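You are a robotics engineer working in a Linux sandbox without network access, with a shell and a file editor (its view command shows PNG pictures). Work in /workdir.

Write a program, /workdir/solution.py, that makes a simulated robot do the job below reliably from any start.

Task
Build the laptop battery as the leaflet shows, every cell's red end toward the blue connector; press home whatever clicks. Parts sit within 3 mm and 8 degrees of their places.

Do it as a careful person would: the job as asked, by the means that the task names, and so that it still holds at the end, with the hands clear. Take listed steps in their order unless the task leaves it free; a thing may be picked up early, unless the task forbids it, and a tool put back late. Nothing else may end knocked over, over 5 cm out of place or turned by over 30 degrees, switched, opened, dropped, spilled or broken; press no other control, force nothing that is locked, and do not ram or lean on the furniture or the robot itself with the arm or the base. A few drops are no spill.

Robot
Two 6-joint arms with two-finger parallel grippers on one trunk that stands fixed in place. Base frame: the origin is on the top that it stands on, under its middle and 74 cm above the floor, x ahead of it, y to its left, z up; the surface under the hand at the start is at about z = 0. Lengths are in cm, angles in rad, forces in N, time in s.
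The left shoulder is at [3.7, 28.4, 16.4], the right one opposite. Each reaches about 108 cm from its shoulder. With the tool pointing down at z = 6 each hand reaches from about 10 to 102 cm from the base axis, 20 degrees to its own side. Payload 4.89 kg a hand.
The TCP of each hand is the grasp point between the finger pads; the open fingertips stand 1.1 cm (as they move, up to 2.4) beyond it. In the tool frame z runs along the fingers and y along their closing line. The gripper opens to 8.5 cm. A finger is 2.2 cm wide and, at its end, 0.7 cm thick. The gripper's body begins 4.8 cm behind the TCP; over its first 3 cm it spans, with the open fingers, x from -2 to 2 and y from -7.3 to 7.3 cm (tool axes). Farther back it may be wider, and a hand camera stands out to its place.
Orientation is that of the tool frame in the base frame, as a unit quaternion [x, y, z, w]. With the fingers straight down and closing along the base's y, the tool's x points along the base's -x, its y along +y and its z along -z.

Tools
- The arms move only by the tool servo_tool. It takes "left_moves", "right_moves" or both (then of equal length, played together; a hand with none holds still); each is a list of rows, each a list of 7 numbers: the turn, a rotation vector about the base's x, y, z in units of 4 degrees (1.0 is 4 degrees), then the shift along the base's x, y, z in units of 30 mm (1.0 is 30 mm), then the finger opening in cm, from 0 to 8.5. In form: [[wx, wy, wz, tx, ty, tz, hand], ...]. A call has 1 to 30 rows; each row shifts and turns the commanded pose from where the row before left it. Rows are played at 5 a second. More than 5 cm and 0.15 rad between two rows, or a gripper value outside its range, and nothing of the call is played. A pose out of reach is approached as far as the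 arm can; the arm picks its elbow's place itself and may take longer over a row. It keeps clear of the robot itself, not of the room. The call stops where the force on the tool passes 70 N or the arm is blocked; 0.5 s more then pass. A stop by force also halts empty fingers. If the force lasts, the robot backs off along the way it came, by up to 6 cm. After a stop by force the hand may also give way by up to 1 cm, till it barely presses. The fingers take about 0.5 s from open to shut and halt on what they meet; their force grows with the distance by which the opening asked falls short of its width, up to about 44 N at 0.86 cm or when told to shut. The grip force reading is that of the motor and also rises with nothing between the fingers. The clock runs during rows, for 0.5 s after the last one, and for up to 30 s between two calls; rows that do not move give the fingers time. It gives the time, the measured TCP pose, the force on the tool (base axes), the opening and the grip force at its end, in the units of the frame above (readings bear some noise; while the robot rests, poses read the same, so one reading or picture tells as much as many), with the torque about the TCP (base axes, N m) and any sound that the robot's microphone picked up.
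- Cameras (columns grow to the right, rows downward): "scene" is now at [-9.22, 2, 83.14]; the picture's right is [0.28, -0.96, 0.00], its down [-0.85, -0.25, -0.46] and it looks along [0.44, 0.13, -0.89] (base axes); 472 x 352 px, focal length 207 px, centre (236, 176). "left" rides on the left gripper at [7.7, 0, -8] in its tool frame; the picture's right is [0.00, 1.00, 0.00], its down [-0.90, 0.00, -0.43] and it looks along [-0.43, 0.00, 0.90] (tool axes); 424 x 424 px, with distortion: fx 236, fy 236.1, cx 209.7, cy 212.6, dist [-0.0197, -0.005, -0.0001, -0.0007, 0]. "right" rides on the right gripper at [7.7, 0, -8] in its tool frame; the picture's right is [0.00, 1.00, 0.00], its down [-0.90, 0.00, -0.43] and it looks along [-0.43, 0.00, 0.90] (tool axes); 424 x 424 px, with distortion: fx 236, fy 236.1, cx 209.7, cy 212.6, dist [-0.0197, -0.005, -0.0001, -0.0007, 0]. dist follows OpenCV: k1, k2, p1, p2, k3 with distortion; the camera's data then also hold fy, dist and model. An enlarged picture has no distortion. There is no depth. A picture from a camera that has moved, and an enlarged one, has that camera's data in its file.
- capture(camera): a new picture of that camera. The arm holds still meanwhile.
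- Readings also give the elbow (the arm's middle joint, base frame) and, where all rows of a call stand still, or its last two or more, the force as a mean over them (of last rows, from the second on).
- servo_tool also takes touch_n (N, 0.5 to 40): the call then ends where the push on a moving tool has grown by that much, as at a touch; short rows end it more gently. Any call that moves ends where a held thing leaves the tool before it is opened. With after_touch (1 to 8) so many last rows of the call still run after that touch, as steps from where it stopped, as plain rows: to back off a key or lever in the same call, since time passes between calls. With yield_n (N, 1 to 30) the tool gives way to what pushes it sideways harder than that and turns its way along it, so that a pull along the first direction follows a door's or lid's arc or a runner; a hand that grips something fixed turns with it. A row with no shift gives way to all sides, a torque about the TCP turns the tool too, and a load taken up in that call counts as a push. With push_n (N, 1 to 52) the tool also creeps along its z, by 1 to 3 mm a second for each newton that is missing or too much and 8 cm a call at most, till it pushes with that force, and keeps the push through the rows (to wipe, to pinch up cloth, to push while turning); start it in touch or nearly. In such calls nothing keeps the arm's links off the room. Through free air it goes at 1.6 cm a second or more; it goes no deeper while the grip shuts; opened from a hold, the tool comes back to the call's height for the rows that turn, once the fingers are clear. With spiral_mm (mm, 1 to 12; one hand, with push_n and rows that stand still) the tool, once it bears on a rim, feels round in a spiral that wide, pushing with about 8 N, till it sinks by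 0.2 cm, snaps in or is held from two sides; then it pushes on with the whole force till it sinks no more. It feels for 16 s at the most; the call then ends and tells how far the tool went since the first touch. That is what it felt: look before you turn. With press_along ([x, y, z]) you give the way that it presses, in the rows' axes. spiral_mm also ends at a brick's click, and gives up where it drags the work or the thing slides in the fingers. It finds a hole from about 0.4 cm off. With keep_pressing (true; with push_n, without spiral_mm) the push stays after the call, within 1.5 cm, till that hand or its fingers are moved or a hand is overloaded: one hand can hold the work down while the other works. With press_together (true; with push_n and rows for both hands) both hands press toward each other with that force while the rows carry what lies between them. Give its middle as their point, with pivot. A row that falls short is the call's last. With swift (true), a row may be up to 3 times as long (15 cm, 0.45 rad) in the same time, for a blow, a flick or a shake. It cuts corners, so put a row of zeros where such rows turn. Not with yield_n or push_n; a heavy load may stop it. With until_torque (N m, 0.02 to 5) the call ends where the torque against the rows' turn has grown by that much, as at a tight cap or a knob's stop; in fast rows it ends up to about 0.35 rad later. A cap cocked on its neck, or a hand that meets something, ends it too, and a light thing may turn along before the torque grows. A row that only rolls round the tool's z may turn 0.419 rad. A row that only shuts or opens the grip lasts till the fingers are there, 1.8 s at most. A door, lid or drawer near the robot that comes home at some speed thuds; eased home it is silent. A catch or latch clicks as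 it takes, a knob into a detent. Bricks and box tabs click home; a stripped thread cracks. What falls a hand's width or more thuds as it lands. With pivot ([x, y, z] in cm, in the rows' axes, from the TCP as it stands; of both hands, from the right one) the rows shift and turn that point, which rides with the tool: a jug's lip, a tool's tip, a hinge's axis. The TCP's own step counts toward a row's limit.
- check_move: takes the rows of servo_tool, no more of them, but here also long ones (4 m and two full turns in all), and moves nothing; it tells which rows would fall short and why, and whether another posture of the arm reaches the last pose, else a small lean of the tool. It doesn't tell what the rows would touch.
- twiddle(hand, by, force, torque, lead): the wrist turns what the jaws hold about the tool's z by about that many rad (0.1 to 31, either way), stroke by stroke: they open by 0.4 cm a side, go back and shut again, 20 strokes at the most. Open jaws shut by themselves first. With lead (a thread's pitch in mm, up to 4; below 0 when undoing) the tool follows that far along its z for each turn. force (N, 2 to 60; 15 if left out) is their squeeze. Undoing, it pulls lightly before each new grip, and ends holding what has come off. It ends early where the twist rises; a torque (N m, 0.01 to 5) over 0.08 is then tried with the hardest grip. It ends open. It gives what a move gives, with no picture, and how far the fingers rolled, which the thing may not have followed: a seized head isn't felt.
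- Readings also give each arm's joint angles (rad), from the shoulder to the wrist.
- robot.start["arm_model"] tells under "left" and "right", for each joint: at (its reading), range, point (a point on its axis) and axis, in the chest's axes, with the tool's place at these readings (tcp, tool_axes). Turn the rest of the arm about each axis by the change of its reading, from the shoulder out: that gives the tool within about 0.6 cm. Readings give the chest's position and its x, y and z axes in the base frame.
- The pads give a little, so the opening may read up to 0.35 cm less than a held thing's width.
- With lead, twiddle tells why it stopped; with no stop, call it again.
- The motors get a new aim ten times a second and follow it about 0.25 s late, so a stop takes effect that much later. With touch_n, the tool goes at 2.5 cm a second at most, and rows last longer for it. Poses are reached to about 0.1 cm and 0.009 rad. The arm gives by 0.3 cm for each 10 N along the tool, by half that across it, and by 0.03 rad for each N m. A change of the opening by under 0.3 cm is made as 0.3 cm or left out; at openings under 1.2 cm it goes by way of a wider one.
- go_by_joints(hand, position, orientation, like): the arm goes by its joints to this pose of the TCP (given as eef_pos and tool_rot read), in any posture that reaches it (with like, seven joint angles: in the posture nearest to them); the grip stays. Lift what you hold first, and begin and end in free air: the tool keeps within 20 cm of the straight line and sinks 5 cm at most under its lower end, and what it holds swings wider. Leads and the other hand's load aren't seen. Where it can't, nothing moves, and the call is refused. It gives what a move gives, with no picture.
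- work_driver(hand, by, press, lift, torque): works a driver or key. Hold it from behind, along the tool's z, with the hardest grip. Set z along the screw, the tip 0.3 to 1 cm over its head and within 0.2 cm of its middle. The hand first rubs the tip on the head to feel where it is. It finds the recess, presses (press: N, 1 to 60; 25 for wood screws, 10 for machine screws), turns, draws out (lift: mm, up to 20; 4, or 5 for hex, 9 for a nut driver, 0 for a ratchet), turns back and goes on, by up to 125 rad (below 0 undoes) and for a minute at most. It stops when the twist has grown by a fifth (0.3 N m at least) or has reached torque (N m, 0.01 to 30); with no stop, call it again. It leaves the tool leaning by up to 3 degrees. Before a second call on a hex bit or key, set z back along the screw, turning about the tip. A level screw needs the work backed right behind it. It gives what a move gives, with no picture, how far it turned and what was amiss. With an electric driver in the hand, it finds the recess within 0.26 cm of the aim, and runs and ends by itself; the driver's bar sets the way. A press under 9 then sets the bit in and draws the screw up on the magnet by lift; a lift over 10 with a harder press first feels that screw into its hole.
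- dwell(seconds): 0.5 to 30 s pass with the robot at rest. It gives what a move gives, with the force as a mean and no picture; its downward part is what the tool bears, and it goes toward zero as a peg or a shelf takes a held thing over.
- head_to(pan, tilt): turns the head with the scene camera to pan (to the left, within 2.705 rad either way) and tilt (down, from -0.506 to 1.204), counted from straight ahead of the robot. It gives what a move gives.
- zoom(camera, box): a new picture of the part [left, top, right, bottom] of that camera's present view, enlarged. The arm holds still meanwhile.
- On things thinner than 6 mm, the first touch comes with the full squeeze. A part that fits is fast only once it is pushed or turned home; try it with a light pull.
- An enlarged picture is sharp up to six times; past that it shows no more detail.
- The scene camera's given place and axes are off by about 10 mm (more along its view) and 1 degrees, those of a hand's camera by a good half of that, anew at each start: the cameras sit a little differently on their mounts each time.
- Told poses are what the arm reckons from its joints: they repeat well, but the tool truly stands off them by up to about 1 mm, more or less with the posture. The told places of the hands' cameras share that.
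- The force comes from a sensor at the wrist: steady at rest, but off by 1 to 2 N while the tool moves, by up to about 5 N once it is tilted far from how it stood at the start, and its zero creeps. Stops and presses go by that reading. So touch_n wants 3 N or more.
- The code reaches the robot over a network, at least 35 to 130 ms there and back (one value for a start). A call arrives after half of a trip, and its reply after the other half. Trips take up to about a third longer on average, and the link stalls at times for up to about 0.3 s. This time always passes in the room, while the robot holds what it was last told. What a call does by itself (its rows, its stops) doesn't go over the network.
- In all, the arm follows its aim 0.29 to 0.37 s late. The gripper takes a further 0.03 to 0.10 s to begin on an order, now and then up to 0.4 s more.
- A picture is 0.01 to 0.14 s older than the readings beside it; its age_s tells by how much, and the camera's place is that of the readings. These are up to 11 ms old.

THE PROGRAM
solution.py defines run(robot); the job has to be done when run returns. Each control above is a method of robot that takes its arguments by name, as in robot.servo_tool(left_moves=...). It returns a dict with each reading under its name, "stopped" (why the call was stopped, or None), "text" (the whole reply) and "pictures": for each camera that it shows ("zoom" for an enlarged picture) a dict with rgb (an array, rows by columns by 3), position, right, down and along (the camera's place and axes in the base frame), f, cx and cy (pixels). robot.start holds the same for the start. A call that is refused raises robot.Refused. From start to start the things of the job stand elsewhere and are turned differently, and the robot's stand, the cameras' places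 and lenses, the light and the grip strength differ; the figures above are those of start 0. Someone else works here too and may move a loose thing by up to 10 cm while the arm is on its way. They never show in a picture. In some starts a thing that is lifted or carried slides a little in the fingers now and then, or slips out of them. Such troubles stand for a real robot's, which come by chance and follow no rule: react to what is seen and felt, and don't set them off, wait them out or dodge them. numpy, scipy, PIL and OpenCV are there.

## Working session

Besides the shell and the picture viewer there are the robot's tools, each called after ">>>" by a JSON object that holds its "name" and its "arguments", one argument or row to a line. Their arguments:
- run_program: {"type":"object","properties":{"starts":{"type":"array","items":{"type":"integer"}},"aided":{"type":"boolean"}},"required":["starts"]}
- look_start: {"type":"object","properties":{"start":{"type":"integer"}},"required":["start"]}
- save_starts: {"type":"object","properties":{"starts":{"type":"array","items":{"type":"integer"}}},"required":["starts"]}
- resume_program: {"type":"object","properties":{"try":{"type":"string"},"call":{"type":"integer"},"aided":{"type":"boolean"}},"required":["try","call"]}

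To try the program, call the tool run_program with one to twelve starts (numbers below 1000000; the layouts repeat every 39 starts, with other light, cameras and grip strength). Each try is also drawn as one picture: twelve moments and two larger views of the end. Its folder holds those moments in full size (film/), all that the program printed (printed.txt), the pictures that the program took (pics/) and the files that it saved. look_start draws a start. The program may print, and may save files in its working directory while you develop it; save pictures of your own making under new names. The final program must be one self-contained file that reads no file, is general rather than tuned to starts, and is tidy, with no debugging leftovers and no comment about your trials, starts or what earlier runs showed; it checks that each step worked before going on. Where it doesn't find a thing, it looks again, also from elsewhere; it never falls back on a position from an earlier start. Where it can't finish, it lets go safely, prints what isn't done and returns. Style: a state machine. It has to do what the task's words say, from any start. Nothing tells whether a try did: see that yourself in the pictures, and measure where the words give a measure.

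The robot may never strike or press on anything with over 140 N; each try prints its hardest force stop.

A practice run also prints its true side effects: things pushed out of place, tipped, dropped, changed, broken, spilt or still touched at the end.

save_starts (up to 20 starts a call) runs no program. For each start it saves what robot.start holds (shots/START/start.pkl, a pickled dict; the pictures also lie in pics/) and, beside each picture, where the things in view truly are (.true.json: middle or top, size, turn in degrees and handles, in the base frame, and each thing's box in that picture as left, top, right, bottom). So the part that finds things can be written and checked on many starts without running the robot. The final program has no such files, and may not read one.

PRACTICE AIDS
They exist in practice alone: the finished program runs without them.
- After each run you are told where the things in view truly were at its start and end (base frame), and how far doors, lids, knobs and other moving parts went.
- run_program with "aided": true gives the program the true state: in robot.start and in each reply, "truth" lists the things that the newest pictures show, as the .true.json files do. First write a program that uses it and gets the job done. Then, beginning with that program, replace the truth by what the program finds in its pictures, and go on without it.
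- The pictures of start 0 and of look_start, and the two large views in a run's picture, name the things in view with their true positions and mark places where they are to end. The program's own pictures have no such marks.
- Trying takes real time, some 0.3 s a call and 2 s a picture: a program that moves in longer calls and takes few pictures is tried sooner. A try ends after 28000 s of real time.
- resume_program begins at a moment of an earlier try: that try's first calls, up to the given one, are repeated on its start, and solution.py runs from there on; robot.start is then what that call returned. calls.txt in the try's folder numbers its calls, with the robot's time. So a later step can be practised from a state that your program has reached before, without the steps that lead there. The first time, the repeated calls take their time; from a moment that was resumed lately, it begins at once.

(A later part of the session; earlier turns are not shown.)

```bash
cd /workdir; sed -n 1,330p src/e_parts.py
```

```text
# ---------------------------------------------------------------- the parts
# A part's own axes are the shell's axes once it is in its place.

class Grip:
    """A way to hold a part, and what that is for: to "fit" it, to "move", to "roll" it over or to "pass" it on."""

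    def __init__(self, kind, part_pose, purpose, cost, pad_end, approach, closing, landing=None):
        self.kind, self.part_pose, self.purpose, self.cost = kind, part_pose, purpose, cost
        self.width = 2 * kind.extent(closing)
        hand = Pose(pad_end - fingertip(self.width) * approach, np.column_stack([np.cross(closing, approach), closing, approach]))
        self.held = hand.inverse()                                      # the part's pose in the tool's frame
        self.landing = -part_pose.R[2] if landing is None else landing  # its own way that is down when it is put aside
        self.flush = pad_end @ approach > kind.boundary(approach)       # whether the fingertips reach past its underside
        self.grounded = False                                           # and have to be felt down onto what bears it
        self.opening = self.stops = None

    def tool_at(self, part_pose):
        return part_pose @ self.held.inverse()

    @property
    def tool(self):
        return self.tool_at(self.part_pose)

    @property
    def from_above(self):
        return self.tool.R[2, 2] < -0.62

    @property
    def landing_height(self):
        """How high the part's middle is when it, or else the pad, first touches what it is put aside on."""
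        pad = hand_solids(self.held.inverse(), self.width)[0]
        return max(self.kind.extent(self.landing), np.max(pad.corners() @ self.landing))


def lowest_axis(pose):
    """The own axis of a pose, with its sign, that points most nearly down."""
    index = np.argmax(np.abs(pose.R[2]))
    return -np.sign(pose.R[2, index]) * np.eye(3)[index]


def laid_flat(pose):
    """The pose turned the least so that one of its own axes points straight down."""
    down = pose.R @ lowest_axis(pose)
    return pose.turned(turn(np.cross(down, -UP) + 1e-9, angle_between(down, -UP)), pose.p)


def top_up(pose):
    """Of the poses of a part whose top and bottom are alike, the one with its z the higher."""
    return pose if pose.R[2, 2] >= 0 else pose @ spin(X, 180)


def toward_robot(direction):
    return bearing(-direction if direction[0] > 0 else direction)


class Kind:
    """What all parts of one kind have in common."""

    name, size, tint = "", None, ""
    closing = Y                 # the own axis along which the fingers close to put it in
    depth = 0.6                 # how far the fingertips then reach below its top
    leans, shifts = (0,), (0,)  # how the hand may lean about the closing line for that, and stand off its middle
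    slacks = (1.1, 0.6)         # how much wider than the part the fingers open to reach for it
    release = 0.5               # and to let go of it in the shell
    twins = (0, 180)            # turns about its z after which it looks the same
    entry = 1.3                 # height over its seat at which it can first meet something
    caught = 0.28               # if it stops higher than this over its seat, it has missed its place
    gentle = 4                  # the force with which it is felt in
    steps = vec(0.09, 0.09, 2)  # the steps along, across and round in which its place is felt for
    snaps = False               # whether it has to be pressed home
    play = None                 # how far along and across it may be seen off its seat, if that has to be looked at
    press_points = (0,)         # where along its x the fingertips press or feel its top
    field, leeway = 8.0, 180    # the span of a close picture, and how far a side view may swing
    free = vec(0.6, 0.6, 0.5, 6, 6, 10)

    def __init__(self):
        self.points = skin(np.outer(self.size, (-0.5, 0.5)), 0.8)

    # shape

    def solid(self, pose):
        return Solid(pose, self.size)

    def extent(self, direction):
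        """How far the part reaches from its middle in one of its own directions."""
        return np.abs(direction) @ self.size / 2

    def boundary(self, direction):
        """How far it is from its middle to its surface in one of its own directions."""
        return np.min(self.size / 2 / np.maximum(np.abs(direction), 1e-6))

    def turned_by(self, pose, seat):
        return pose.degrees_from(seat)

    # seeing it

    def outlines(self, view, pose):
        """Convex pieces of the model: own points, the tint that sets it off, and whether it has more or less of it."""
        return [(corners(self.size), self.tint, 1)]

    def spot(self, view, bench):
        """Rough poses of the parts of this kind that a picture shows."""
        return []

    def measure(self, pose, views, reach=0.6):
        return fit(self, pose, views, self.free, reach=reach)

    def sides(self, pose):
        """The ways, as azimuths, from which it is looked at besides from above."""
        return (180,)

    def candidates(self, pose, views, bench):
        """Poses near the given one that may be the part's, each with how well the views bear it out."""
        starts = [pose] + [spotted for spotted in self.spot(views[0], bench) if 0.3 < spotted.cm_from(pose) < 5]
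        return [self.measure(start.raised(rise), views, 0.9) for start in starts
                for rise in ((0, 1, -1) if bench.over_shell(start.p, 2) else (0,))]

    def named(self, pose, views):
        """Of the poses that have the same outline, the one that the part is to be known by."""
        return pose

    def recognise(self, part, views, bench):
        """The part's pose, and how well the views bear that out."""
        fits = [bench.lay(self, views, *result) for result in self.candidates(part.pose, views, bench)]
        fits = [(pose, support) for pose, support in fits if not bench.accounted_for(self, pose, but=part)]
        pose, support = max(fits, key=lambda result: result[1] + 0.1 * (laid_flat(result[0]).degrees_from(result[0]) < 1),
                            default=(part.pose, 0.0))
        return self.named(pose, views), support

    # holding it

    def holds(self, pose, purpose, cost, closing, down, reach, leans=(0,), shifts=(0,)):
        """Grips that close along one own direction and come along another, till the fingertips are reach past the middle."""
        for sign, lean, shift in product((1, -1), leans, shifts):
            pad_end = down * (reach - PAD_HALF * abs(np.sin(np.radians(lean)))) + shift * np.cross(closing, down)
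            yield Grip(self, pose, purpose, cost + abs(lean) / 12 + abs(shift), pad_end, turn(closing, lean) @ down, sign * closing)

    def fitting_grips(self, pose, place):
        reach = (place.depth or self.depth) - self.size[2] / 2
        return self.holds(pose, "fit", 0, self.closing, -UP, reach, self.leans, self.shifts)

    def righting_grips(self, pose):
        """Grips for a part that does not lie as it is to go in."""
        return []

    def moving_grips(self, pose):
        for closing in np.eye(3):
            if abs(closing @ pose.R[2]) < 0.6 and 2 * self.extent(closing) < 7.5:
                down = square_to(-pose.R[2], closing)
                half = self.boundary(down)
                if half < 0.3:
                    yield from self.holds(pose, "move", 10, closing, down, half + 0.1, (0,), (0, 0.6, -0.6, 1.5, -1.5))
                else:
                    yield from self.holds(pose, "move", 10, closing, down, min(1.1 - half, half - 0.12), (0, 15, -15, 30, -30), (0, 0.6, -0.6))

    def grips(self, pose, place):
        return [*self.fitting_grips(pose, place), *self.righting_grips(pose), *self.moving_grips(pose)]


class Slab(Kind):
    """A thin part that goes in on edge; its bottom corners are cut off."""

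    passing_shifts = (0,)   # where along it one hand may hold it out to the other

    def ends(self, pose):
        """Frames in the middles of both ends of its upper face, with x outward, y toward its top and z out of the face."""
        thin, long = np.eye(3)[np.argsort(self.size)[[0, 2]]]
        face = thin * np.sign(thin @ pose.R[2])
        return [pose @ Pose((end + face) * self.size / 2, np.column_stack([end, UP, face])) for end in (long, -long)]

    def uprightness(self, end, view):
        """How much better one of its ends fits a view as it is than upside down."""
        half = self.size[2] / 2
        outline = np.array([(-0.5, half), (0, half), (0, 0.18 - half), (-0.11, -half), (-0.5, -half)])
        return outline_merit(view, end, outline) - outline_merit(view, end, outline * (1, -1))

    def righting_grips(self, pose):
        """If it lies flat: grips across its top and bottom edges, from which the other hand can take it."""
        down = -pose.R[2]
        if max(abs(down[2]), abs(down[np.argmax(self.size)])) > 0.35:
            return []
        return self.holds(pose, "pass", 3, square_to(UP, down), down, self.boundary(down) + 0.1, (0,), self.passing_shifts)


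class Plate(Slab):
    name, size, tint = "contact plate", vec(0.12, 4.6, 1.8), "bright"
    leans, slacks, entry, caught, press_points, leeway = (0, 12, -12), (1.0, 0.6), 1.2, 0.55, (), 60
    play, passing_shifts, DOMES = (0.55, 0.3), (0, 0.4, -0.4), 1.1

    def solid(self, pose):
        return Solid(pose, (0.25, 4.6, 1.8))

    def extent(self, direction):
        return max(super().extent(direction), 0.125)

    def domes(self, side):
        return [np.vstack([ring((side * x, y, 0), r, Y, UP, 16) for x, r in ((0.06, 0.44), (0.125, 0.22))])
                for y in (-self.DOMES, self.DOMES)]

    def outlines(self, view, pose):
        facing = unit(pose.local(view.camera.p))
        pieces = []
        if pose.R[2, 2] > 0.7 and facing[2] > 0.3:
            pieces.append((corners(self.size * (1, 1, 0), (0, 0, 0.9)), "bright", 1))
        if abs(facing[0]) > 0.22:
            pieces += [(dome, "gold", 1) for dome in self.domes(np.sign(facing[0]))] + [(corners(self.size), "bright", 0)]
        return pieces

    def dome_pairs(self, view, z, slack):
        domes = [middle for middle, area, _ in view.blobs(view.tint("gold") > 0.3, z) if 0.05 < area < 1.0]
        return [(a, b) for i, a in enumerate(domes) for b in domes[:i] if abs(np.linalg.norm(a - b) - 2 * self.DOMES) < slack]

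    def spot(self, view, bench):
        for a, b in self.dome_pairs(view, bench.top + 0.8, 0.33):
            yield Pose((a + b) / 2, axes(square_to(view.camera.p - a, unit(a - b)), UP))
        for _, _, outline in view.blobs(view.tint("pale") > 1.8, bench.top + 1.8):
            middle, length, width, heading = rectangle(outline)
            if abs(length - self.size[1]) < 0.5 and width < 0.45 and bench.over_shell(middle):
                yield flat_pose(middle - 0.9 * UP, heading - 90)

    def sides(self, pose):
        front = bearing(pose.R[:, 0] * np.sign(pose.R[2, 0] + 0.3) + 1e-3 * pose.R[:, 2])
        return front - 35, front + 35

    def candidates(self, pose, views, bench):
        if bench.over_shell(pose.p):
            standing, support = fit(STANDING_PLATE, flat_pose(pose.p, bearing(pose.R[:, 1]) - 90), views, vec(0.6, 0.6, 0.6, 8, 0.1, 10), pose.R)
            yield standing, support - 0.25
        else:
            yield self.measure(pose, views, 0.4)
        domes = self.locate_domes(pose, views)
        if domes is None:
            return
        along = unit(domes[1] - domes[0])
        for tip in range(-75, 91, 15):
            start = Pose(domes.mean(axis=0), axes(np.cross(along, UP), square_to(UP, along)) @ turn(Y, tip))
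            start = start.shifted(-0.09 * np.sign(start.local(views[-1].camera.p)[0]) * start.R[:, 0])
            if start.p[2] - self.extent(start.R[2]) > bench.ground(start.p) - 0.35:
                yield fit(self, start, views, vec(0.1, 0.1, 0.1, 2, 8, 2), start.R, 0.2)

    def locate_domes(self, pose, views):
        """Where the pair of domes nearest to pose is, by the views that agree best about it; or None."""
        sightings = [[(view, np.array(pair)) for pair in self.dome_pairs(view, pose.p[2], 0.6)] for view in views]
        found = []
        for these, those in combinations(sightings, 2):
            for (view_a, a), (view_b, b) in product(these, those):
                b = b if (a[1] - a[0]) @ (b[1] - b[0]) > 0 else b[::-1]
                domes, gaps = triangulate(view_a, view_a.project(a), view_b, view_b.project(b))
                off, misfit = np.linalg.norm(domes.mean(axis=0) - pose.p), abs(np.linalg.norm(domes[1] - domes[0]) - 2 * self.DOMES)
                if gaps.max() < 0.3 and misfit < 0.3 and off < 4:
                    found.append((off + 3 * (gaps.max() + misfit), domes))
        return min(found, key=lambda result: result[0], default=(0, None))[1]

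    def named(self, pose, views):
        pose = top_up(pose)
        return pose if pose.local(views[-1].camera.p)[0] > 0 else pose @ spin(UP, 180)


class StandingPlate(Plate):
    """A plate as it shows in the shell, which its faces mirror: its top and, end-on, what of its end is over the rim."""

    def outlines(self, view, pose):
        facing = unit(pose.local(view.camera.p))[1]
        top = corners(self.size * (1, 1, 0), (0, 0, 0.9))
        end = corners((self.size[0], 0, 1.0), (0, np.sign(facing) * self.size[1] / 2, 0.4))
        return [(piece, "bright", 1) for piece in ((top, end) if abs(facing) > 0.55 else (top,))]

    def measure(self, pose, views, reach=0.2):
        starts = [pose @ Pose((shift, 0, 0), turn(Y, lean)) for shift in (0, 0.18, -0.18) for lean in (0, 9, -9)]
        return max((fit(self, start, views, vec(0.2, 0.05, 0.05, 0.5, 10, 3), pose.R, reach) for start in starts),
                   key=lambda result: result[1])


class Cell(Kind):
    name, size, tint = "cell", vec(6.5, 1.8, 1.8), "cell"
    depth, leans, shifts, twins, entry, caught, field = 1.2, (0, 10, -10), (0, 0.4, -0.4), (0,), 2.1, 1.3, 10.0
    free = vec(0.8, 0.8, 0.6, 8, 8, 12)
    ROLLS = (0, 15, -15, 28, -28)

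    def solid(self, pose):
        return Solid(pose, self.size, cylinder=True)

    def extent(self, direction):
        return 3.25 * abs(direction[0]) + 0.9 * np.hypot(*direction[1:])

    def turned_by(self, pose, seat):
        return angle_between(pose.R[:, 0], seat.R[:, 0])

    def outlines(self, view, pose):
        def tube(*xs):
            return np.vstack([ring((x, 0, 0), 0.89, Y, UP) for x in xs])
        return [(tube(-3.25, 3.16), "cell", 1), (tube(2.2, 3.16), "red", 1)]

    def measure(self, pose, views, reach=0.6):
        pose, support = super().measure(pose, views, reach)
        return Pose(pose.p, axes(pose.R[:, 0], square_to(UP, pose.R[:, 0]))), support

    def spot(self, view, bench):
        body = np.array([(-x, y, 0) for x in np.linspace(1, 5.6, 10) for y in (-0.6, 0, 0.6)])
        for band, area, _ in view.blobs(view.tint("red") > 0.5, bench.top + 0.9):
            if 0.7 < area < 7:
                band = bench.settle(view, band, 0.9)
                green = np.array([view.sample(view.tint("green"), view.project(flat_pose(band, yaw)(body))).mean()
                                  for yaw in range(0, 360, 4)])
                peaks = [i for i in np.flatnonzero(green > 0.6) if np.argmax(np.roll(green, 5 - i)[:11]) == 5]
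                fits = [self.measure(flat_pose(band, 4 * i) @ Pose((-2.7, 0, 0)), [view], 0.9) for i in peaks]
                pose, support = max(fits, key=lambda result: result[1], default=(None, 0.0))
                if support > 0.35:
                    yield pose

    def fitting_grips(self, pose, place):
        for roll in self.ROLLS:
            yield from self.holds(pose @ spin(X, roll), "fit", abs(roll) / 12, Y, -UP, self.depth - 0.9, self.leans, self.shifts)

    def moving_grips(self, pose):
        for roll in self.ROLLS:
            yield from self.holds(pose @ spin(X, roll), "move", 10 + abs(roll) / 12, Y, -UP, 0.45,
                                  (0, 20, -20, 32, -32, 42, -42), (0, 1.4, -1.4))
        yield from self.holds(pose, "move", 16, X, -UP, 0.4, (0, 20, -20))
        yield from self.holds(pose, "move", 18, Y, -UP, 0.08, (0,), (0, 1.4, -1.4))


class Box(Kind):
    """A part that is a plain box of one colour, and may lie on any of its faces."""

    free = vec(0.5, 0.5, 0.6, 15, 15, 15)
    FACES = (np.eye(3), turn(X, 90), turn(Y, 90))
    TIPS = [np.eye(3)] + [turn(axis, degrees) for axis in (X, Y) for degrees in (22, -22, 45, -45)]
```

```bash
cd /workdir; sed -n 331,600p src/e_parts.py; cat src/f_bench.py
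```

```text
    ROLL = 78

    def patches(self, view, z):
        """The patches of a close picture that may be this part, as View.blobs gives them."""
        least = 0.4 * np.prod(np.sort(self.size)[:2])
        return [blob for blob in view.blobs(view.mask(self.tint, 0.5, cv2.MORPH_CLOSE, 9), z) if blob[1] > least]

    def candidates(self, pose, views, bench):
        yield self.measure(pose, views, 0.6)
        patches = [min(self.patches(view, pose.p[2]), key=lambda patch: np.linalg.norm(patch[0] - pose.p), default=None) for view in views]
        if None in patches:
            return
        shapes = [view.project(patch[2]).astype(np.float32) for view, patch in zip(views, patches)]
        middles = [vec(m["m10"], m["m01"])[None] / max(m["m00"], 1e-6) for m in map(cv2.moments, shapes)]
        middle = np.mean([triangulate(views[i - 1], middles[i - 1], views[i], middles[i])[0][0] for i in range(len(views))], axis=0)
        if not np.linalg.norm(middle - pose.p) < 4:
            return
        heading, body = rectangle(patches[0][2])[3], bevelled(self.size, 0.06)

        def overlap(guess):
            total = 0
            for view, shape in zip(views, shapes):
                hull = cv2.convexHull(view.project(guess(body)).astype(np.float32))
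                both = cv2.intersectConvexConvex(hull, shape)[0]
                total += both / (cv2.contourArea(hull) + cv2.contourArea(shape) - both)
            return total

        guesses = [max((Pose(middle, turn(UP, heading + yaw) @ tip @ face) for yaw in range(0, 360, 10)), key=overlap)
                   for tip in self.TIPS for face in self.FACES]
        for guess in guesses[:3] + sorted(guesses[3:], key=overlap)[-3:]:
            yield self.measure(guess, views, 0.25 + 0.05 * max(self.size))

    def named(self, pose, views):
        return top_up(pose)

    def righting_grips(self, pose):
        down = lowest_axis(pose)
        side = np.eye(3)[np.argmin(self.size[:2])]
        for aim in (side, -side) if down[2] > 0.5 else () if down[2] < -0.5 else (-UP,):
            closing = np.cross(down, aim)
            landing = turn(closing, self.ROLL) @ down
            for rank, lean in enumerate((35, 43, 28)):
                approach = turn(closing, lean) @ down
                pad = np.cross(approach, closing) * PAD_HALF
                lowest = (self.extent(down) - 0.12 - abs(pad @ down), self.extent(landing) - abs(pad @ landing), 0)
                pad_end = np.linalg.solve(np.array([down, landing, closing]), lowest)
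                for sign in (1, -1):
                    yield Grip(self, pose, "roll", 3 + rank, pad_end, approach, sign * closing, landing)


class Block(Box):
    """A small box that goes in with its marked face up."""

    field, slacks, gentle, snaps = 6.0, (0.9, 0.5), 10, True

    def outlines(self, view, pose):
        return [(bevelled(self.size, 0.06), self.tint, 1)]

    def spot(self, view, bench):
        small, middling, large = np.sort(self.size)
        for middle, area, outline in view.blobs(view.mask(self.tint, 0.4), bench.top + small / 2):
            _, length, width, heading = rectangle(outline)
            if 0.2 < area / (middling * large) < 2.6 and width > 0.75 * small and length < 1.7 * np.linalg.norm(self.size):
                yield flat_pose(bench.settle(view, middle, small / 2), heading)

    def sides(self, pose):
        return 140, 220

    def marked(self, view, pixels):
        """Which of the pixels have the colour of its mark."""
        raise NotImplementedError

    def marking(self, view, pose):
        """The share of its top face that shows the mark; None if that face is not in plain view."""
        face = pose([(x, y, self.size[2] / 2) for x in np.linspace(-0.42, 0.42, 15) * self.size[0]
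                     for y in np.linspace(-0.42, 0.42, 25) * self.size[1]])
        pixels = view.project(face)
        if unit(view.camera.p - pose.p) @ pose.R[:, 2] < 0.25 or not view.inside(pixels).all():
            return None
        own = view.sample(view.tint(self.tint), pixels) > 0.5
        marked = self.marked(view, pixels) & ~own
        return marked.mean() if own.mean() > 0.3 and (own | marked).mean() > 0.7 else None

    def orient(self, pose, views):
        """The pose with its z out of the marked face; None if neither end face shows."""
        ends = (pose, pose @ spin(X, 180))
        shares = [max((s for s in (self.marking(view, end) for view in views) if s is not None), default=None) for end in ends]
        if shares[0] is None and shares[1] is None:
            return None
        return ends[int(np.argmax([0.04 if share is None else share for share in shares]))]

    def named(self, pose, views):
        return self.orient(pose, views) or pose


class Fuse(Block):
    name, size, tint = "thermal fuse", vec(1.2, 0.7, 1.4), "gold"
    depth, shifts, entry = 0.5, (0, 0.3, -0.3), 0.9

    def marked(self, view, pixels):
        return view.sample(view.saturation, pixels) < 0.4


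class Connector(Block):
    name, size, tint = "connector", vec(1.2, 2.4, 2.2), "blue"
    depth, shifts, entry = 0.6, (0, 0.3, -0.3), 1.1

    def marked(self, view, pixels):
        return view.sample(view.rgb[..., 0] - 0.9 * view.rgb[..., 2], pixels) > 0


class Circuit(Slab, Box):
    name, size, tint = "protection board", vec(12.0, 0.3, 1.9), "circuit"
    depth, slacks, release, entry, caught, press_points, field, leeway = 0.45, (1.0, 0.6), 0.36, 1.6, 0.7, (-4, 4), 15.0, 60
    steps, play, passing_shifts = vec(0.03, 0.1, 0.7), (0.24, 0.3), (3.2, -3.2, 4.2, -4.2, 5, -5)
    free = vec(0.8, 0.8, 0.4, 10, 10, 6)

    def outlines(self, view, pose):
        points, facing = corners(self.size), unit(pose.local(view.camera.p))
        if abs(facing[1]) < 0.2:
            points[points[:, 2] * facing[2] < 0, 0] *= 0.85
        return [(points, self.tint, 1)]

    def patches(self, view, z):
        for level in (0.25, 0.55, 0.75, 0.9):
            for blob in view.blobs(view.mask(self.tint, level, pixels=2), z):
                _, length, width, _ = rectangle(blob[2])
                if 10.5 < length < 14.5 and width < 2.9:
                    yield blob

    def spot(self, view, bench):
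        for _, _, outline in self.patches(view, bench.top + 0.95):
            middle, _, _, heading = rectangle(outline)
            yield flat_pose(bench.settle(view, middle, 0.95), heading)

    def sides(self, pose):
        return (toward_robot(np.cross(pose.R[:, 0], UP)),)

    def moving_grips(self, pose):
        yield from super().moving_grips(pose)
        down = square_to(-pose.R[2], X)
        yield from self.holds(pose, "move", 12, np.cross(X, down), down, self.extent(down) - 0.12, (0,), (0, 2, -2, 4, -4))


class Clamp(Box):
    name, size, tint = "cell clamp", vec(1.6, 3.4, 0.4), "bright"
    closing, depth, release, entry, gentle, snaps, field = X, 0.45, 0.6, 0.7, 8, True, 6.0

    def outlines(self, view, pose):
        facing = unit(pose.local(view.camera.p))[2]
        hole = [(ring((0, 0, 0.2 * np.sign(facing)), 0.16, X, Y, 12), "bright", -1)] if abs(facing) > 0.4 else []
        return [(corners(self.size), "bright", 1)] + hole

    def measure(self, pose, views, reach=0.6):
        pose, support = super().measure(pose, views, reach)
        inside = pose(skin(np.outer(self.size, (-0.35, 0.35)), 0.3))
        return pose, support * np.mean([view.sample(view.saturation, view.project(inside)) < 0.25 for view in views])

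    def patches(self, view, z):
        for level in (1.22, 1.6, 2.2):
            for blob in view.blobs(view.mask("pale", level, pixels=max(2, int(0.22 * view.scale(view.at_height(vec(212, 212), z))))), z):
                _, length, width, _ = rectangle(blob[2])
                if 1.3 < length < 4.6 and 0.3 < width < 2.4 and blob[1] > 0.72 * length * width:
                    yield blob

    def spot(self, view, bench):
        for _, _, outline in self.patches(view, bench.top + 1.1):
            middle, length, width, heading = rectangle(outline)
            if 2.9 < length < 4.2 and 1.2 < width < 2.2:
                yield flat_pose(bench.settle(view, middle, 1.1) - 0.1 * UP, wrap(heading, 180) - 90)

    def righting_grips(self, pose):
        """If it is upside down: grips by its ends with a corner of the pads, to tip it past its edge so that it falls over."""
        if pose.R[2, 2] > -0.7:
            yield from super().righting_grips(pose)
            return
        for closing, lean in product((Y, -Y), (46, 48)):
            approach = turn(closing, lean) @ UP
            pad_end = 0.1 * UP - 0.3 * np.cross(closing, UP) - PAD_HALF * np.cross(approach, closing)
            yield Grip(self, pose, "roll", 3, pad_end, approach, -closing, turn(closing, 110) @ UP)


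class Cover(Kind):
    name, size, tint = "upper shell", vec(24.18, 5.6, 1.7), "dark"
    depth, slacks, release, twins, entry, caught, field, leeway = 1.1, (1.4, 0.8), 1.0, (0,), 1.9, 0.32, 29.0, 60
    gentle, snaps, press_points = 8, True, (0, -8, 8)
    steps = vec(0.12, 0.08, 0.35)
    free = vec(0.8, 0.8, 0.6, 6, 6, 5)
    LABEL_SIZE, LABEL_MIDDLE = vec(14.5, 4.03, 0), vec(-1.8, 0, 0.85)

    def outlines(self, view, pose):
        return [(corners(self.size), "dark", 1), (corners(self.LABEL_SIZE, self.LABEL_MIDDLE), "dark", -1)]

    def measure(self, pose, views, reach=0.6):
        """Starts from that of the two poses with the label in the same place whose long end lies on dark."""
        long_end = [(x, y, 0.85) for x in np.linspace(9.5, 11.7, 6) for y in (-2.2, -1.2, 0, 1.2, 2.2)]
        poses = (pose, pose.turned(turn(pose.R[:, 2], 180), pose(self.LABEL_MIDDLE)))
        shades = [sum(view.sample(view.value, view.project(pose(long_end))).mean() for view in views) for pose in poses]
        return super().measure(poses[int(shades[1] < 0.9 * shades[0])], views, reach)

    def spot(self, view, bench):
        light = (view.value > 0.38 * np.percentile(view.value, 85)) & (view.saturation < 0.35)
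        light = cv2.morphologyEx(light.astype(np.uint8), cv2.MORPH_OPEN, np.ones((2, 2))) > 0
        for _, area, outline in view.blobs(light, bench.top + 1.7):
            middle, length, width, heading = rectangle(outline)
            if abs(length - self.LABEL_SIZE[0]) < 1.8 and abs(width - self.LABEL_SIZE[1]) < 0.8 and area > 0.6 * length * width:
                pose, support = self.measure(flat_pose(bench.settle(view, middle, 1.7), heading) @ Pose(-self.LABEL_MIDDLE), [view], 0.9)
                if support > 0.35:
                    yield pose

    def sides(self, pose):
        return (toward_robot(pose.R[:, 1]),)

    def moving_grips(self, pose):
        for reach in (0.25, -0.2):
            yield from self.holds(pose, "move", 10 - 4 * reach, Y, -UP, reach, (0, 15, -15), (0, 3, -3))


PLATE, CELL, FUSE, CONNECTOR, CIRCUIT, CLAMP, COVER = LOOSE_KINDS = (
    Plate(), Cell(), Fuse(), Connector(), Circuit(), Clamp(), Cover())
STANDING_PLATE = StandingPlate()


class Place:
    """One place in the shell that a part is to take."""

    def __init__(self, kind, middle, depth=None, upright=()):
        self.kind, self.seat = kind, Pose(middle)
        self.depth = depth              # of the grip, where the shell leaves less room than usual
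        self.upright = list(upright)    # the places of the plates that are to be seen upright before this one is filled
        self.filled, self.tries, self.corrections = False, 0, 0
        self.snaps_before = 0           # how many snaps had been heard when it was begun

    def __str__(self):
        return "%s at (%.1f, %.1f) cm from the shell's middle" % (self.kind.name, *self.seat.p[:2])


def leaflet_steps():
    """The places in the leaflet's order."""
    plates = [Place(PLATE, (slot, MIDDLE_RIB, 1.1), depth=0.38 if slot == SLOTS[0] else None) for slot in SLOTS]
    cells = [Place(CELL, (bay, row, 1.1), upright=plates if (bay, row) == (BAYS[0], ROWS[0]) else ()) for row in ROWS for bay in BAYS]
    return [*plates, *cells,
            Place(FUSE, (10.88, -1.595, 1.4), upright=plates[3:]), Place(CONNECTOR, (10.88, 0.635, 1.5)),
            Place(CIRCUIT, (BAYS[1], 2.305, 1.15), upright=plates[1:3]),
            *(Place(CLAMP, (peg, MIDDLE_RIB, 2.23)) for peg in PEGS),
            Place(COVER, (0, 0, 1.85), upright=plates[::3])]


class Part:
    """A loose part that has been seen."""

    def __init__(self, kind, pose):
        self.kind, self.pose = kind, pose
        self.failures = 0
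        self.proven = False     # whether it has been recognised from close by
        self.doubted = None     # its pose when it last seemed to have moved
        self.pressed = False    # whether it has been pressed where it lies now
        self.inverted = False   # whether it is upside down, though it doesn't look it


# ---------------------------------------------------------------- what is known of the bench

class Bench:
    """The job board with all that stands on it and round it."""

    # The holders that stand on the job board, as (middle, size) in the shell's frame.
    HOLDERS = ([((u, -6.5, 0.4), (1.3, 1.0, 0.8)) for u in (17.5, 21.3, 25.1, 28.9)]
               + [((u, -8.0, 0.4), (0.9, 1.6, 0.8)) for u in (-3.6, 3.6)]
               + [((u, 1.7, 0.4), (1.0, 2.0, 0.8)) for u in (18.0, 23.2, 28.4)])
    # Flat stretches of the board where a part can be put down, in the same frame.
    CLEARINGS = ([(u, v) for u in (21, 25, 17.5, 29) for v in (8, 10.5)] + [(u, v) for u in (-19, -24, -29) for v in (9, 11)]
                 + [(u, -10) for u in (11, -11, 0, 20)] + [(u, 9.5) for u in (0, 7, -7)])

    def __init__(self, shell):
        self.board = self.shell = shell
        self.sighted = False    # whether the shell has been measured since it was last touched
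        self.places = leaflet_steps()
        self.parts, self.clutter, self.rejected = [], [], []
        self.misses = 0         # how often a part was not where it was expected
        self.leaflet = leaflet_pose(shell((2, 15.5, -1)), bearing(shell.R[:, 0]))
        self.leaflet_width = 64

    # where things are

    @property
    def top(self):
        return self.board.p[2]

    def over_board(self, p):
        return np.all(np.abs(self.board.local(p) - BOARD_MIDDLE)[:2] < BOARD_SIZE[:2] / 2)

    def over_shell(self, p, margin=0.0):
        return np.all(np.abs(self.shell.local(p))[:2] < SHELL_SIZE[:2] / 2 + margin)

    def ground(self, p):
        return self.top - (0 if self.over_board(p) else BOARD_SIZE[2])

    def settle(self, view, point, height):
        """The spot along the line of sight to point that lies height over the shell, the board or the table."""
        on_shell, on_board, on_table = (view.at_height(view.project(point), self.top + rise + height) for rise in (1, 0, -BOARD_SIZE[2]))
        return on_shell if self.over_shell(on_shell) else on_board if self.over_board(on_board) else on_table

    def lay(self, kind, views, pose, support):
        """The pose made to rest flat on the board, the table or a holder, if the views bear that out as well."""
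        flat = laid_flat(pose)
        if flat.degrees_from(pose) < 13 and not self.over_shell(pose.p):
            for ground in (self.top, self.top - BOARD_SIZE[2], self.top + 0.8)[:3 if kind is CLAMP else 2]:
                rise = ground + kind.extent(lowest_axis(pose)) - pose.p[2]
                if abs(rise) < 0.35:
                    resting, backing = fit(kind, flat.raised(rise), views, LEVEL, reach=0.3)
                    if backing > support - 0.15:
                        return resting, backing
        return pose, support

    def seats(self, place):
        """The poses, alike to look at, in which a part fills the place."""
        return [self.shell @ place.seat @ spin(UP, twin) for twin in place.kind.twins]

    def place_of(self, part):
        """The open place that a part has got into, and its seat there; or (None, None)."""
        for place in self.places:
            if place.kind is part.kind and not place.filled:
                for seat in self.seats(place):
                    off = np.abs(seat.local(part.pose.p))
                    if np.all(off < (0.5, 0.35, part.kind.caught + 0.15)) and part.kind.turned_by(part.pose, seat) < 16:
                        return place, seat
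        return None, None

    # what the arms keep clear of

    def floor(self):
        return [Solid(self.board @ Pose((0, 0, -6)), (300, 300, 10)), Solid(self.board @ Pose(BOARD_MIDDLE), BOARD_SIZE)]

    def leaflet_solids(self):
        sheet = vec(self.leaflet_width, LEAFLET_SIZE[1], 3)
        stand = flat_pose(self.leaflet.p, bearing(self.leaflet.R[:, 0]))
        return [Solid(self.leaflet @ Pose((0, sheet[1] / 2, -1.5)), sheet),
                Solid(stand @ Pose((0, 10.5, 0)), (self.leaflet_width, 20, 1))]

    def fitted(self, kinds=LOOSE_KINDS, without=None):
        return [place.kind.solid(self.seats(place)[0]) for place in self.places
                if place.filled and place.kind in kinds and place is not without]

    def battery(self, without=None):
        return ([Solid(self.shell.raised(0.6), (*SHELL_SIZE[:2], 1.2))] + self.fitted(without=without)
                + [Solid(self.shell @ Pose((peg, MIDDLE_RIB, 1.2)), (0.6, 0.4, 2.5)) for peg in PEGS])

    def things(self, without=None):
        """All that stands on the floor, but for one part or one filled place."""
        brackets = [Solid(self.board @ Pose((u * 11.9, v * 2.6, 0.25)), (2.2, 2.2, 0.5)) for u, v in product((-1, 1), repeat=2)]
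        holders = [Solid(self.board @ Pose(middle), size) for middle, size in self.HOLDERS]
        loose = [part.kind.solid(part.pose) for part in self.parts if part is not without]
        return self.leaflet_solids() + self.clutter + brackets + holders + self.battery(without) + loose

    def hidden(self, eye, point):
        """Whether the leaflet stands between an eye and a point."""
        return self.leaflet_solids()[0].distance(np.linspace(eye, point, 60)).min() < 0

    # the loose parts

    def wanted(self, kind):
        """How many parts of a kind are still to be found."""
        return sum(place.kind is kind and not place.filled for place in self.places) - sum(part.kind is kind for part in self.parts)

    def neighbours(self, part):
        return [other for other in self.parts if other is not part and other.kind.solid(other.pose).distance(part.pose.p)[0] < 4]

    def accounted_for(self, kind, pose, but=None):
        """Whether something seen at pose is a thing that is known already, other than the part given."""
        lookalikes = {FUSE: (PLATE, CONNECTOR), CLAMP: (COVER,)}.get(kind, ())
        others = [part for part in self.parts if part is not but]
        known = self.fitted((kind, *lookalikes)) + [part.kind.solid(part.pose) for part in others if part.kind in lookalikes]
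        near = 1.4 if but is None else min(1.4, but.pose.cm_from(pose))
        return (any(solid.distance(pose.p)[0] < 0.3 for solid in known)
                or any(solid.distance(pose.p)[0] < -0.5 for solid in self.clutter)
                or any(part.kind is kind and part.pose.cm_from(pose) < near for part in others))

    def take_in(self, view, kinds=(COVER, *LOOSE_KINDS[:-1])):
        """Adds the loose parts and the cloth that a picture shows."""
        for _, area, outline in view.blobs(view.tint("orange") > 0.5, self.top + 1):
            middle, length, width, heading = rectangle(outline)
            if area > 25 and width > 3:
                self.clutter.append(Solid(flat_pose(middle, heading), (length + 1, width + 1, 9)))
        for kind in kinds:
            if all(place.filled for place in self.places if place.kind is kind):
                continue
            for pose in kind.spot(view, self):
                plain = view.inside(view.project(pose.p), 8) and not self.hidden(view.camera.p, pose.p)
                rejected = any(part.kind is kind and part.pose.cm_from(pose) < 1 for part in self.rejected)
                likely = self.wanted(kind) > 0 or not self.over_shell(pose.p, 1)
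                if plain and likely and not rejected and not self.accounted_for(kind, pose):
                    self.parts.append(Part(kind, pose))

    def update(self, part, pose):
        """Notes where a part has been recognised, and strikes off what was only another sighting of it."""
        part.pose, part.proven = pose, True
        self.parts = [other for other in self.parts if other is part or other.kind is not part.kind or other.pose.cm_from(pose) > 1]

    def note_neighbours(self, part, views):
        """Measures what lies round a part in close views of it."""
        self.take_in(views[0], (CELL, FUSE, CONNECTOR))
        for other in self.neighbours(part):
            if other.kind in (CELL, COVER, FUSE, CONNECTOR):
                kind = other.kind
                pose, support = kind.recognise(other, views, self) if isinstance(kind, Block) else kind.measure(other.pose, views)
                other.pose = pose if support > 0.5 else other.pose

    def strike_off(self, part):
        self.parts.remove(part)
        self.misses += 1
        if not part.proven:
            self.rejected.append(part)
```

```bash
cd /workdir; sed -n 1,400p src/g_task.py
```

```text
# ---------------------------------------------------------------- the job

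HOVER = 3.5
LANE = 5.3


def viewpoint(target, distance, zenith, azimuth, off):
    """The hand whose camera sees target from that way, off degrees from the line of the fingers."""
    rotation = turn(UP, azimuth + 180) @ turn(Y, off - zenith) @ DOWN
    sight = rotation @ vec(-np.sin(np.radians(off)), 0, np.cos(np.radians(off)))
    return Pose(target - distance * sight - rotation @ CAMERA.p, rotation)


def backed_off(tool, distance):
    """The hand drawn back from a grip: upward, within the plane of the pads."""
    return tool.shifted(distance * square_to(UP, tool.R[:, 1]))


def shut_tips(point, across):
    """The hand that stands with its shut fingertips on a point, their breadth along across."""
    return Pose(point + UP * fingertip(0), axes(across, -UP))


class Crew:
    """Both arms at the bench: how they get about, look at things and handle them."""

    def __init__(self, robot):
        self.arms = self.left, self.right = Arm(robot, "left"), Arm(robot, "right")
        self.bases = [Solid(Pose(arm.base * (1, 1, 0), turn(Y, 90)), (44, 16, 16), cylinder=True) for arm in self.arms]
        self.bench = None
        self.arm = self.part = self.place = None    # the arm at work, its part, and the place that is being filled

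    def other(self, arm):
        return self.right if arm is self.left else self.left

    def things(self, arm, without=None):
        """What the arm has to keep clear of, the floor aside."""
        other = self.other(arm)
        hand = [] if other.station else hand_solids(other.pose, other.width)
        return self.bench.things(self.part if arm.grip else without) + hand

    def solids(self, arm):
        return self.bench.floor() + self.things(arm)

    # getting about

    def go(self, arm, goal, opening=OPEN):
        stops = arm.route(goal, self.solids(arm), opening)
        if stops is None:
            raise Trouble("no free way for the %s arm" % arm.name)
        arm.move(*stops, opening=opening)

    def post(self, arm, middle):
        """Where a hand waits, with a view of its half of the bench."""
        return Pose((36, middle + (27 if arm is self.left else -35), 42), turn(Y, 8) @ DOWN)

    def to_post(self, arm):
        if arm.station != "post":
            self.go(arm, self.post(arm, self.bench.board.p[1]))
            arm.station = "post"

    def make_way(self, arm, target):
        """Puts the other arm where it leaves room for this one to work at target: at its post, or else overhead."""
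        other = self.other(arm)
        wanted = "overhead" if other.side * (target[1] - self.bench.board.p[1]) > 14 else "post"
        if arm.station == "overhead":
            self.to_post(other)
            self.to_post(arm)
        if other.station == wanted or other.station and arm.grip:
            return
        if other.station == "overhead":
            self.to_post(arm)
        self.to_post(other)
        if wanted == "overhead":
            self.to_post(arm)
            self.go(other, other.posed(vec(25, 14 * other.side, 62), -UP, 0))
            other.station = "overhead"

    def low_route(self, arm, goal, by_lane=False, then=()):
        """A way for the held part that keeps low, and off the shell if asked, so that little comes of it if it slips."""
        shell = self.bench.shell
        here, there = (shell.local(tool(arm.grip.held.p)) for tool in (arm.aim, goal))
        bends = []
        if by_lane and not self.bench.over_shell(arm.part_pose.p):
            lane = LANE if here[1] > 3 else -LANE
            bends = [(np.clip(here[0], -15.5, 15.5), lane), (there[0], lane)]
        ways = []
        for gap in (3.4, 4.2):
            height = max(there[2], gap + arm.grip.kind.extent((goal @ arm.grip.held).R[2]))
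            over = [goal.shifted(shell.R @ (vec(u, v, height) - there)) for u, v in (*bends, there[:2])]
            ways.append([arm.aim.raised(max(0, height - here[2])), *over, goal])
        return arm.route(goal, self.solids(arm), then=then, ways=ways)

    # looking

    def look(self, arm, target, distance=19, zenith=6, azimuth=180, leeway=180, apart=()):
        """Brings the camera to where it sees target from about that way, and from another than the views of apart do."""
        options = [(abs(swing) / 45 + (far - 1) * 5 + abs(off - zenith) / 10 + abs(steeper) / 8,
                    viewpoint(target, distance * far, zenith + steeper, azimuth + swing, off))
                   for far, swing, steeper, off in product((1, 1.4, 2), range(-150, 181, 30), (0, 14, -12), (6, 22, 38))
                   if abs(swing) <= leeway and zenith + steeper >= 0]
        solids, asked = self.solids(arm), 0
        for _, goal in sorted(options, key=lambda option: option[0]):
            eye = goal(CAMERA.p)
            alike = any(angle_between(eye - target, view.camera.p - target) < 22 for view in apart)
            if asked > 24 or alike or goal.p[0] < 12 or self.bench.hidden(eye, target):
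                continue
            if arm.clearance(goal, OPEN, solids + self.bases, arm.load) > 1.2:
                asked += 1
                stops = arm.route(goal, solids)
                if stops:
                    arm.move(*stops, opening=OPEN)
                    return True
        return False

    def sight_shell(self, arm):
        """Measures from above its ends where the shell lies now; it can slide a little between its brackets."""
        bench = self.bench
        if bench.sighted:
            return
        self.make_way(arm, bench.shell.p)
        for distance in (19, 26):
            ends = sorted(bench.shell([(-10, 0, 1), (10, 0, 1)]), key=lambda end: np.linalg.norm(end - arm.aim.p))
            shell = measure_shell([self.view_of_rim(arm, end, distance) for end in ends], bench.shell)
            if shell is not None:
                bench.shell = shell
                break
        else:
            print("The shell's rim doesn't show; the next place is left to be felt for.")
        bench.sighted = True

    def view_of_rim(self, arm, end, distance):
        bench = self.bench
        if not self.look(arm, end, distance, 3, bearing(-bench.board.R[:, 1]), 60):
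            raise Trouble("no view of the shell")
        view = arm.snap(end, 12)
        loose = [part.kind.solid(arm.part_pose if arm.grip and part is self.part else part.pose) for part in bench.parts]
        view.hide(bench.fitted() + loose, 0.12)
        return view

    def look_closely(self):
        """Views of the part from above and from its sides; none if the arm can't get there."""
        arm, part, kind = self.arm, self.part, self.part.kind
        twist, views = (0, 15, -15, 8, -8)[(part.failures + self.bench.misses) % 5], []
        for zenith, azimuth, leeway in [(6, 180, 180)] + [(35, side + twist, kind.leeway) for side in kind.sides(part.pose)]:
            if not self.look(arm, part.pose.p, max(19, 0.85 * kind.field), zenith, azimuth, leeway, views):
                return []
            views.append(arm.snap(part.pose.p, kind.field + (2 if part.proven else 4)))
        return views

    def find_mark(self, pose, views):
        """The pose of the fuse or the connector with its z out of the marked face, for which it looks at the ends."""
        arm, kind = self.arm, self.part.kind
        for sign in sorted((1, -1), key=lambda s: s * pose.R[0, 2]):
            if kind.orient(pose, views) is None and self.look(arm, pose.p, 19, 38, bearing(sign * pose.R[:, 2]), 30):
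                views.append(arm.snap(pose.p, kind.field))
        return kind.named(pose, views)

    def find_top(self, pose):
        """The pose of a slab that lies flat with its z toward the top edge, for which it looks at both ends face on."""
        arm, kind, uprightness = self.arm, self.part.kind, 0
        for end in kind.ends(pose):
            tilt = angle_between(end.R[:, 2], UP)
            if self.look(arm, end.p, 15, tilt, *((bearing(end.R[:, 2]), 30) if tilt > 12 else (180, 180))):
                uprightness += kind.uprightness(end, arm.snap(end.p, 4))
        return pose if uprightness >= 0 else pose @ spin(X, 180)

    def right_way_up(self, pose, views):
        """The part's pose with its z toward what is to be its top."""
        if isinstance(self.part.kind, Block):
            return self.find_mark(pose, views)
        if isinstance(self.part.kind, Slab) and abs(pose.R[2, 2]) < 0.6:
            return self.find_top(pose)
        return pose

    # taking hold and letting go

    def seat_for(self, grip):
        """Of the seat's poses that look alike, the one that suits the grip best, and what speaks against it; or None."""
        arm, bench, options = self.arm, self.bench, []
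        for seat in bench.seats(self.place):
            tool = grip.tool_at(seat)
            if arm.clearance(tool.raised(0.3), grip.width + 1, bench.floor() + bench.leaflet_solids()) > 0.2:
                room = arm.clearance(tool, grip.width, bench.fitted((PLATE,)))
                options.append((seat, abs(arm.roll(tool)) / 240 + 4 * max(0, 0.45 - room)))
        return min(options, key=lambda option: option[1], default=None)

    def make_room(self, grip, floor, things):
        """Sets how wide the fingers open for a grip, and gives the room that they then have; 0 if they have none."""
        arm = self.arm
        for slack in grip.kind.slacks:
            grip.opening = min(OPEN, grip.width + slack)
            grip.grounded = grip.flush and arm.clearance(grip.tool, grip.opening, floor + things) < 0.08
            tool = grip.tool.raised(0.3 * grip.grounded)
            if min(arm.clearance(tool, opening, floor) for opening in (grip.width, grip.opening)) < 0.05:
                continue
            room = min(arm.clearance(backed_off(tool, rise), grip.opening, things) for rise in (0, 1, HOVER))
            if room > 0.08:
                return min(room, 0.5) - (grip.kind.slacks[0] - slack) / 8
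        return 0

    def any_room(self, grips):
        floor, things = self.bench.floor(), self.things(self.arm, self.part) + self.bases
        return any(grip.from_above and self.make_room(grip, floor, things) for grip in grips)

    def pushes(self):
        """Pushes that bring the part to where a grip has room, the shortest first: the hand's first pose, and its way."""
        arm, bench, pose, kind = self.arm, self.bench, self.part.pose, self.part.kind
        walls = self.things(arm, self.part) + self.bases + ([] if bench.over_board(pose.p) else bench.floor()[1:])
        body, heading = pose(kind.points), bearing(pose.R[:, np.argmax(kind.size)])
        foot = vec(*pose.p[:2], body[:, 2].min() + 0.15)
        least = np.clip(min(wall.distance(body).min() for wall in walls), -0.1, 0.2) - 0.1
        for length, askew, side in product((2, 4, 5, 7, 11), (0, 6, -6, 12, -12, 22, -22), (0, 90, 180, 270)):
            axis, way = (turn(UP, heading + side + degrees) @ X for degrees in (0, askew))
            path, goal = np.linspace(0, length, 2 * length + 1)[:, None] * way, pose.shifted(length * way)
            swept = np.vstack(body + path[:, None])
            if bench.ground(goal.p + 2 * way) != bench.ground(pose.p) or any(wall.distance(swept).min() < least for wall in walls):
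                continue
            behind = foot - axis * (kind.extent(axis @ pose.R) + 1.6)
            hands = sorted((shut_tips(behind, turn(UP, degrees) @ axis) for degrees in (0, 90, 180, 270)), key=lambda t: abs(arm.roll(t)))
            tips = next((tips for tips in hands if all(arm.clearance(tips.shifted(shift), 0, walls) > 0.05 for shift in path[::2])), None)
            if tips and self.any_room(kind.grips(goal, self.place)):
                yield tips, (length + 0.5) * way

    def plan_grip(self, grips, without, passed_over=0):
        """The best of the grips that has room and is in reach, with the way to it; or None."""
        arm = self.arm
        floor, things = self.bench.floor(), self.things(arm, without) + self.bases
        options = []
        for cost, grip in sorted(((g.cost + abs(arm.roll(g.tool)) / 120, g) for g in grips), key=lambda option: option[0]):
            if len(options) > 16 or not grip.from_above:
                continue
            if grip.purpose == "fit" and without is self.part:
                choice = self.seat_for(grip)
                if choice is None:
                    continue
                cost += choice[1]
            room = self.make_room(grip, floor, things)
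            if room:
                options.append((cost - 3 * room, grip))
        options.sort(key=lambda option: option[0])
        first = min(passed_over, len(options) // 2)
        for _, grip in options[first:] + options[:first]:
            hover = backed_off(grip.tool, HOVER)
            grip.stops = arm.route(hover, self.solids(arm), grip.opening, then=[grip.tool, grip.tool.raised(HOVER)])
            if grip.stops:
                return grip
        return None

    def aim_again(self, grip):
        """Corrects the grip by a look from just above the part, which somebody may also have moved meanwhile."""
        arm, part, kind = self.arm, self.part, self.part.kind
        pose, support = fit(kind, part.pose, [arm.snap(part.pose.p, kind.field)], vec(0.15, 0.15, 0.01, 0.1, 0.1, 3), reach=0.35)
        if support < 0.3 or pose.cm_from(part.pose) > 0.3:
            if part.doubted is None or part.doubted.cm_from(part.pose) > 0.2:
                part.doubted = part.pose
                raise Trouble("the %s seems to have moved" % kind.name)
            return
        if kind.size[0] > 10:
            pose = pose.shifted(-part.pose.local(pose.p)[0] * pose.R[:, 0])
        grip.part_pose, part.pose = pose @ part.pose.inverse() @ grip.part_pose, pose

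    def take(self, grip):
        """Comes down from over the part, shuts the fingers on it, and notes where it sits in them."""
        arm, kind = self.arm, grip.kind
        arm.move(backed_off(grip.tool, 2.2), step=1.0)
        if grip.grounded:
            touched = arm.feel(grip.tool.raised(-0.25), 4, fast_for=1.5)
        else:
            touched = arm.feel(grip.tool, 5, step=0.25, fast_for=1.0)
        if touched and arm.pose.p[2] - grip.tool.p[2] > (0.4 if grip.grounded else 0.2):
            raise Trouble("the fingers met something on the way to the %s" % kind.name)
        middle = arm.pose.local(grip.part_pose.p) * (1, 0, 1)
        if touched and grip.grounded:
            middle[2] = fingertip(grip.width) - kind.boundary(grip.part_pose.R[2])
            arm.play([arm.aim.raised(-0.06)])
        arm.set_fingers(grip.width - 0.6 if grip.purpose == "pass" else 0)
        if not arm.has(grip):
            raise Trouble("the fingers missed the %s" % kind.name)
        grip.held = Pose(middle, grip.held.R)

    def check_hold(self):
        """Sees whether the part has slid down in the fingers."""
        arm, grip = self.arm, self.arm.grip
        if not arm.has(grip):
            raise Trouble("the %s is no longer in the fingers" % grip.kind.name)
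        views = [arm.snap(arm.part_pose.p, max(grip.kind.field, 9))]
        _, as_taken = fit(grip.kind, arm.part_pose, views, vec(0.03, 0.02, 0.03, 0.3, 1, 0.3), arm.pose.R, 0.15)
        pose, support = fit(grip.kind, arm.part_pose, views, vec(0.03, 0.02, 0.4, 0.3, 3, 0.3), arm.pose.R, 0.5)
        if support > max(0.4, as_taken + 0.12):
            grip.held = arm.pose.inverse() @ pose

    def let_go(self, arm, opening):
        arm.grip = None
        arm.set_fingers(opening)
        arm.move(backed_off(arm.aim, 1.0), step=0.35)
        arm.move(backed_off(arm.aim, HOVER), step=1.5)

    def put_down(self, arm, fall):
        """Lowers the held part, by fall at the most, onto what is under it and leaves it there."""
        arm.feel(arm.aim.raised(-fall), 4, fast_for=fall - 1.1)
        arm.move(arm.aim.raised(0.08))
        self.part.pose = arm.part_pose
        self.let_go(arm, arm.grip.opening)

    def clear_spots(self, grip):
        """Poses of the hand that put the held part down on a clear stretch of the board, the best first."""
        arm, bench, kind = self.arm, self.bench, grip.kind
        along = max(np.eye(3), key=lambda axis: (abs(axis @ grip.landing) < 0.75) * (axis @ kind.size))
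        resting, floor, things = axes(along, -grip.landing).T, bench.floor(), self.things(arm) + self.bases
        options = []
        for (u, v), yaw in product(Bench.CLEARINGS, range(0, 360, 45)):
            pose = bench.board @ Pose((u, v, grip.landing_height), turn(UP, yaw) @ resting)
            if arm.side * (pose.p[1] - bench.board.p[1]) > -14 and all(map(bench.over_board, pose(corners(kind.size + 1)))):
                tool, room = grip.tool_at(pose), min(solid.distance(pose(kind.points)).min() for solid in things)
                awkward = abs(arm.roll(tool)) / 90 + 2 * abs(np.sin(np.radians(yaw))) + 3 * (pose.cm_from(grip.part_pose) < 3)
                if room > 0.8:
                    options.append((pose.cm_from(arm.pose) / 25 + awkward - min(room, 4), tool))
        return [tool for _, tool in sorted(options, key=lambda option: option[0])
                if arm.clearance(tool, grip.opening, things) > 0.6 and arm.clearance(tool.raised(0.3), grip.width, floor) > 0.1]

    def workable(self, tool):
        """Whether the held part, put down from this pose, leaves room for a grip that gets on with it."""
        kind, pose = self.part.kind, laid_flat(tool @ self.arm.grip.held)
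        return self.any_room(chain(kind.fitting_grips(pose, self.place), kind.righting_grips(pose)))

    def is_free(self, tool, stops):
        """Carries the held part to over a spot, and looks whether something has come to lie there meanwhile."""
        arm = self.arm
        arm.move(*stops, step=2.5)
        view = arm.snap(tool(arm.grip.held.p), 14)
        view.hide([self.part.kind.solid(arm.part_pose)], 0.4)
        self.bench.take_in(view)
        return arm.clearance(tool, arm.grip.opening, self.things(arm), arm.load) > 0.4

    def note_fall(self, pose):
        """Expects the part, which has left the fingers at pose, to lie below that."""
        bench, part = self.bench, self.part
        rest = bench.top + 0.6 if bench.over_shell(pose.p) else bench.ground(pose.p)
        part.pose = pose.raised(min(0, rest + min(part.kind.size) / 2 - pose.p[2]))
        part.proven = part.pressed = part.inverted = False
        bench.sighted = bench.sighted and not bench.over_shell(pose.p, 5)

    # fitting

    def feel_in(self, seat):
        """Lowers the part at and round its seat, going on from wherever it got lower, till it sinks in; False if never."""
        arm, bench, kind = self.arm, self.bench, self.place.kind
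        battery, opening = bench.battery(), arm.grip.width + kind.release
        drop = next(d for d in np.arange(0, 1.3, 0.05) if d > 1.1 or arm.clearance(arm.grip.tool_at(seat.raised(d)), opening, battery) > -0.03)
        drop = drop if drop > 0.18 and not kind.snaps else -0.1 - 0.04 * kind.gentle

        def gap_at(spot):
            along, across, around = spot * kind.steps
            goal = arm.grip.tool_at(seat.shifted(bench.shell.R @ vec(along, across, 0)) @ spin(UP, around))
            over = goal.raised(kind.entry + 0.1)
            arm.move(arm.aim.raised(np.clip(over.p[2] - arm.aim.p[2], 0, 0.5)), over, step=0.7)
            arm.settle()
            if arm.feel(goal.raised(drop), kind.gentle):
                arm.play([arm.aim.raised(0.03)])
            return arm.pose.p[2] - goal.p[2]

        nudges = sorted(product(range(-3, 4), range(-3, 4), (0, 1, -1)), key=lambda n: np.linalg.norm(n * vec(1.1, 1, 1.9)))
        gaps, centre = {}, (0, 0, 0)
        while len(gaps) < 23:
            spot = next(spot for spot in (tuple(np.add(centre, nudge)) for nudge in nudges) if spot not in gaps)
            gaps[spot] = gap_at(spot)
            if self.snapped or gaps[spot] < max(kind.caught, drop + 0.15):
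                return True
            if gaps[spot] < gaps[centre] - 0.12:
                centre = spot
        lowest = min(gaps, key=gaps.get)
        sunk = kind.snaps and gaps[lowest] < min(np.median(list(gaps.values())) - 0.15, kind.caught + 0.3)
        return sunk and gap_at(lowest) < gaps[lowest] + 0.08

    @property
    def snapped(self):
        """Whether a catch has been heard to take for the place that is being filled."""
        return self.place.kind.snaps and self.left.snaps + self.right.snaps > self.place.snaps_before

    def height_under(self, tips):
        """How much higher than expected the shut fingertips meet the part."""
        self.arm.feel(tips.raised(-0.7), 5, fast_for=self.arm.aim.p[2] - tips.p[2] - 0.8)
        return self.arm.pose.p[2] - tips.p[2]


class Assembly(Crew):
    """The state machine.  Each state is a method that returns the name of the next state."""

    TRIES, SETBACKS = 16, 80
    CALIBRATION_VIEWS = ((90, 36, 24, 18, 0), (90, -8, 19, 12, 0), (0, 4, 22, 12, -8), (0, 2, 32, 12, 0), (0, 4, 22, 12, 8),
                         (-90, -8, 19, 12, 0), (-90, 36, 24, 18, 0))

    def __init__(self, robot):
        super().__init__(robot)
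        self.troubles = (Trouble, robot.Refused, ArithmeticError, ValueError, RuntimeError, cv2.error)
        self.setbacks = 0
        self.grip = None        # the grip that is planned
```

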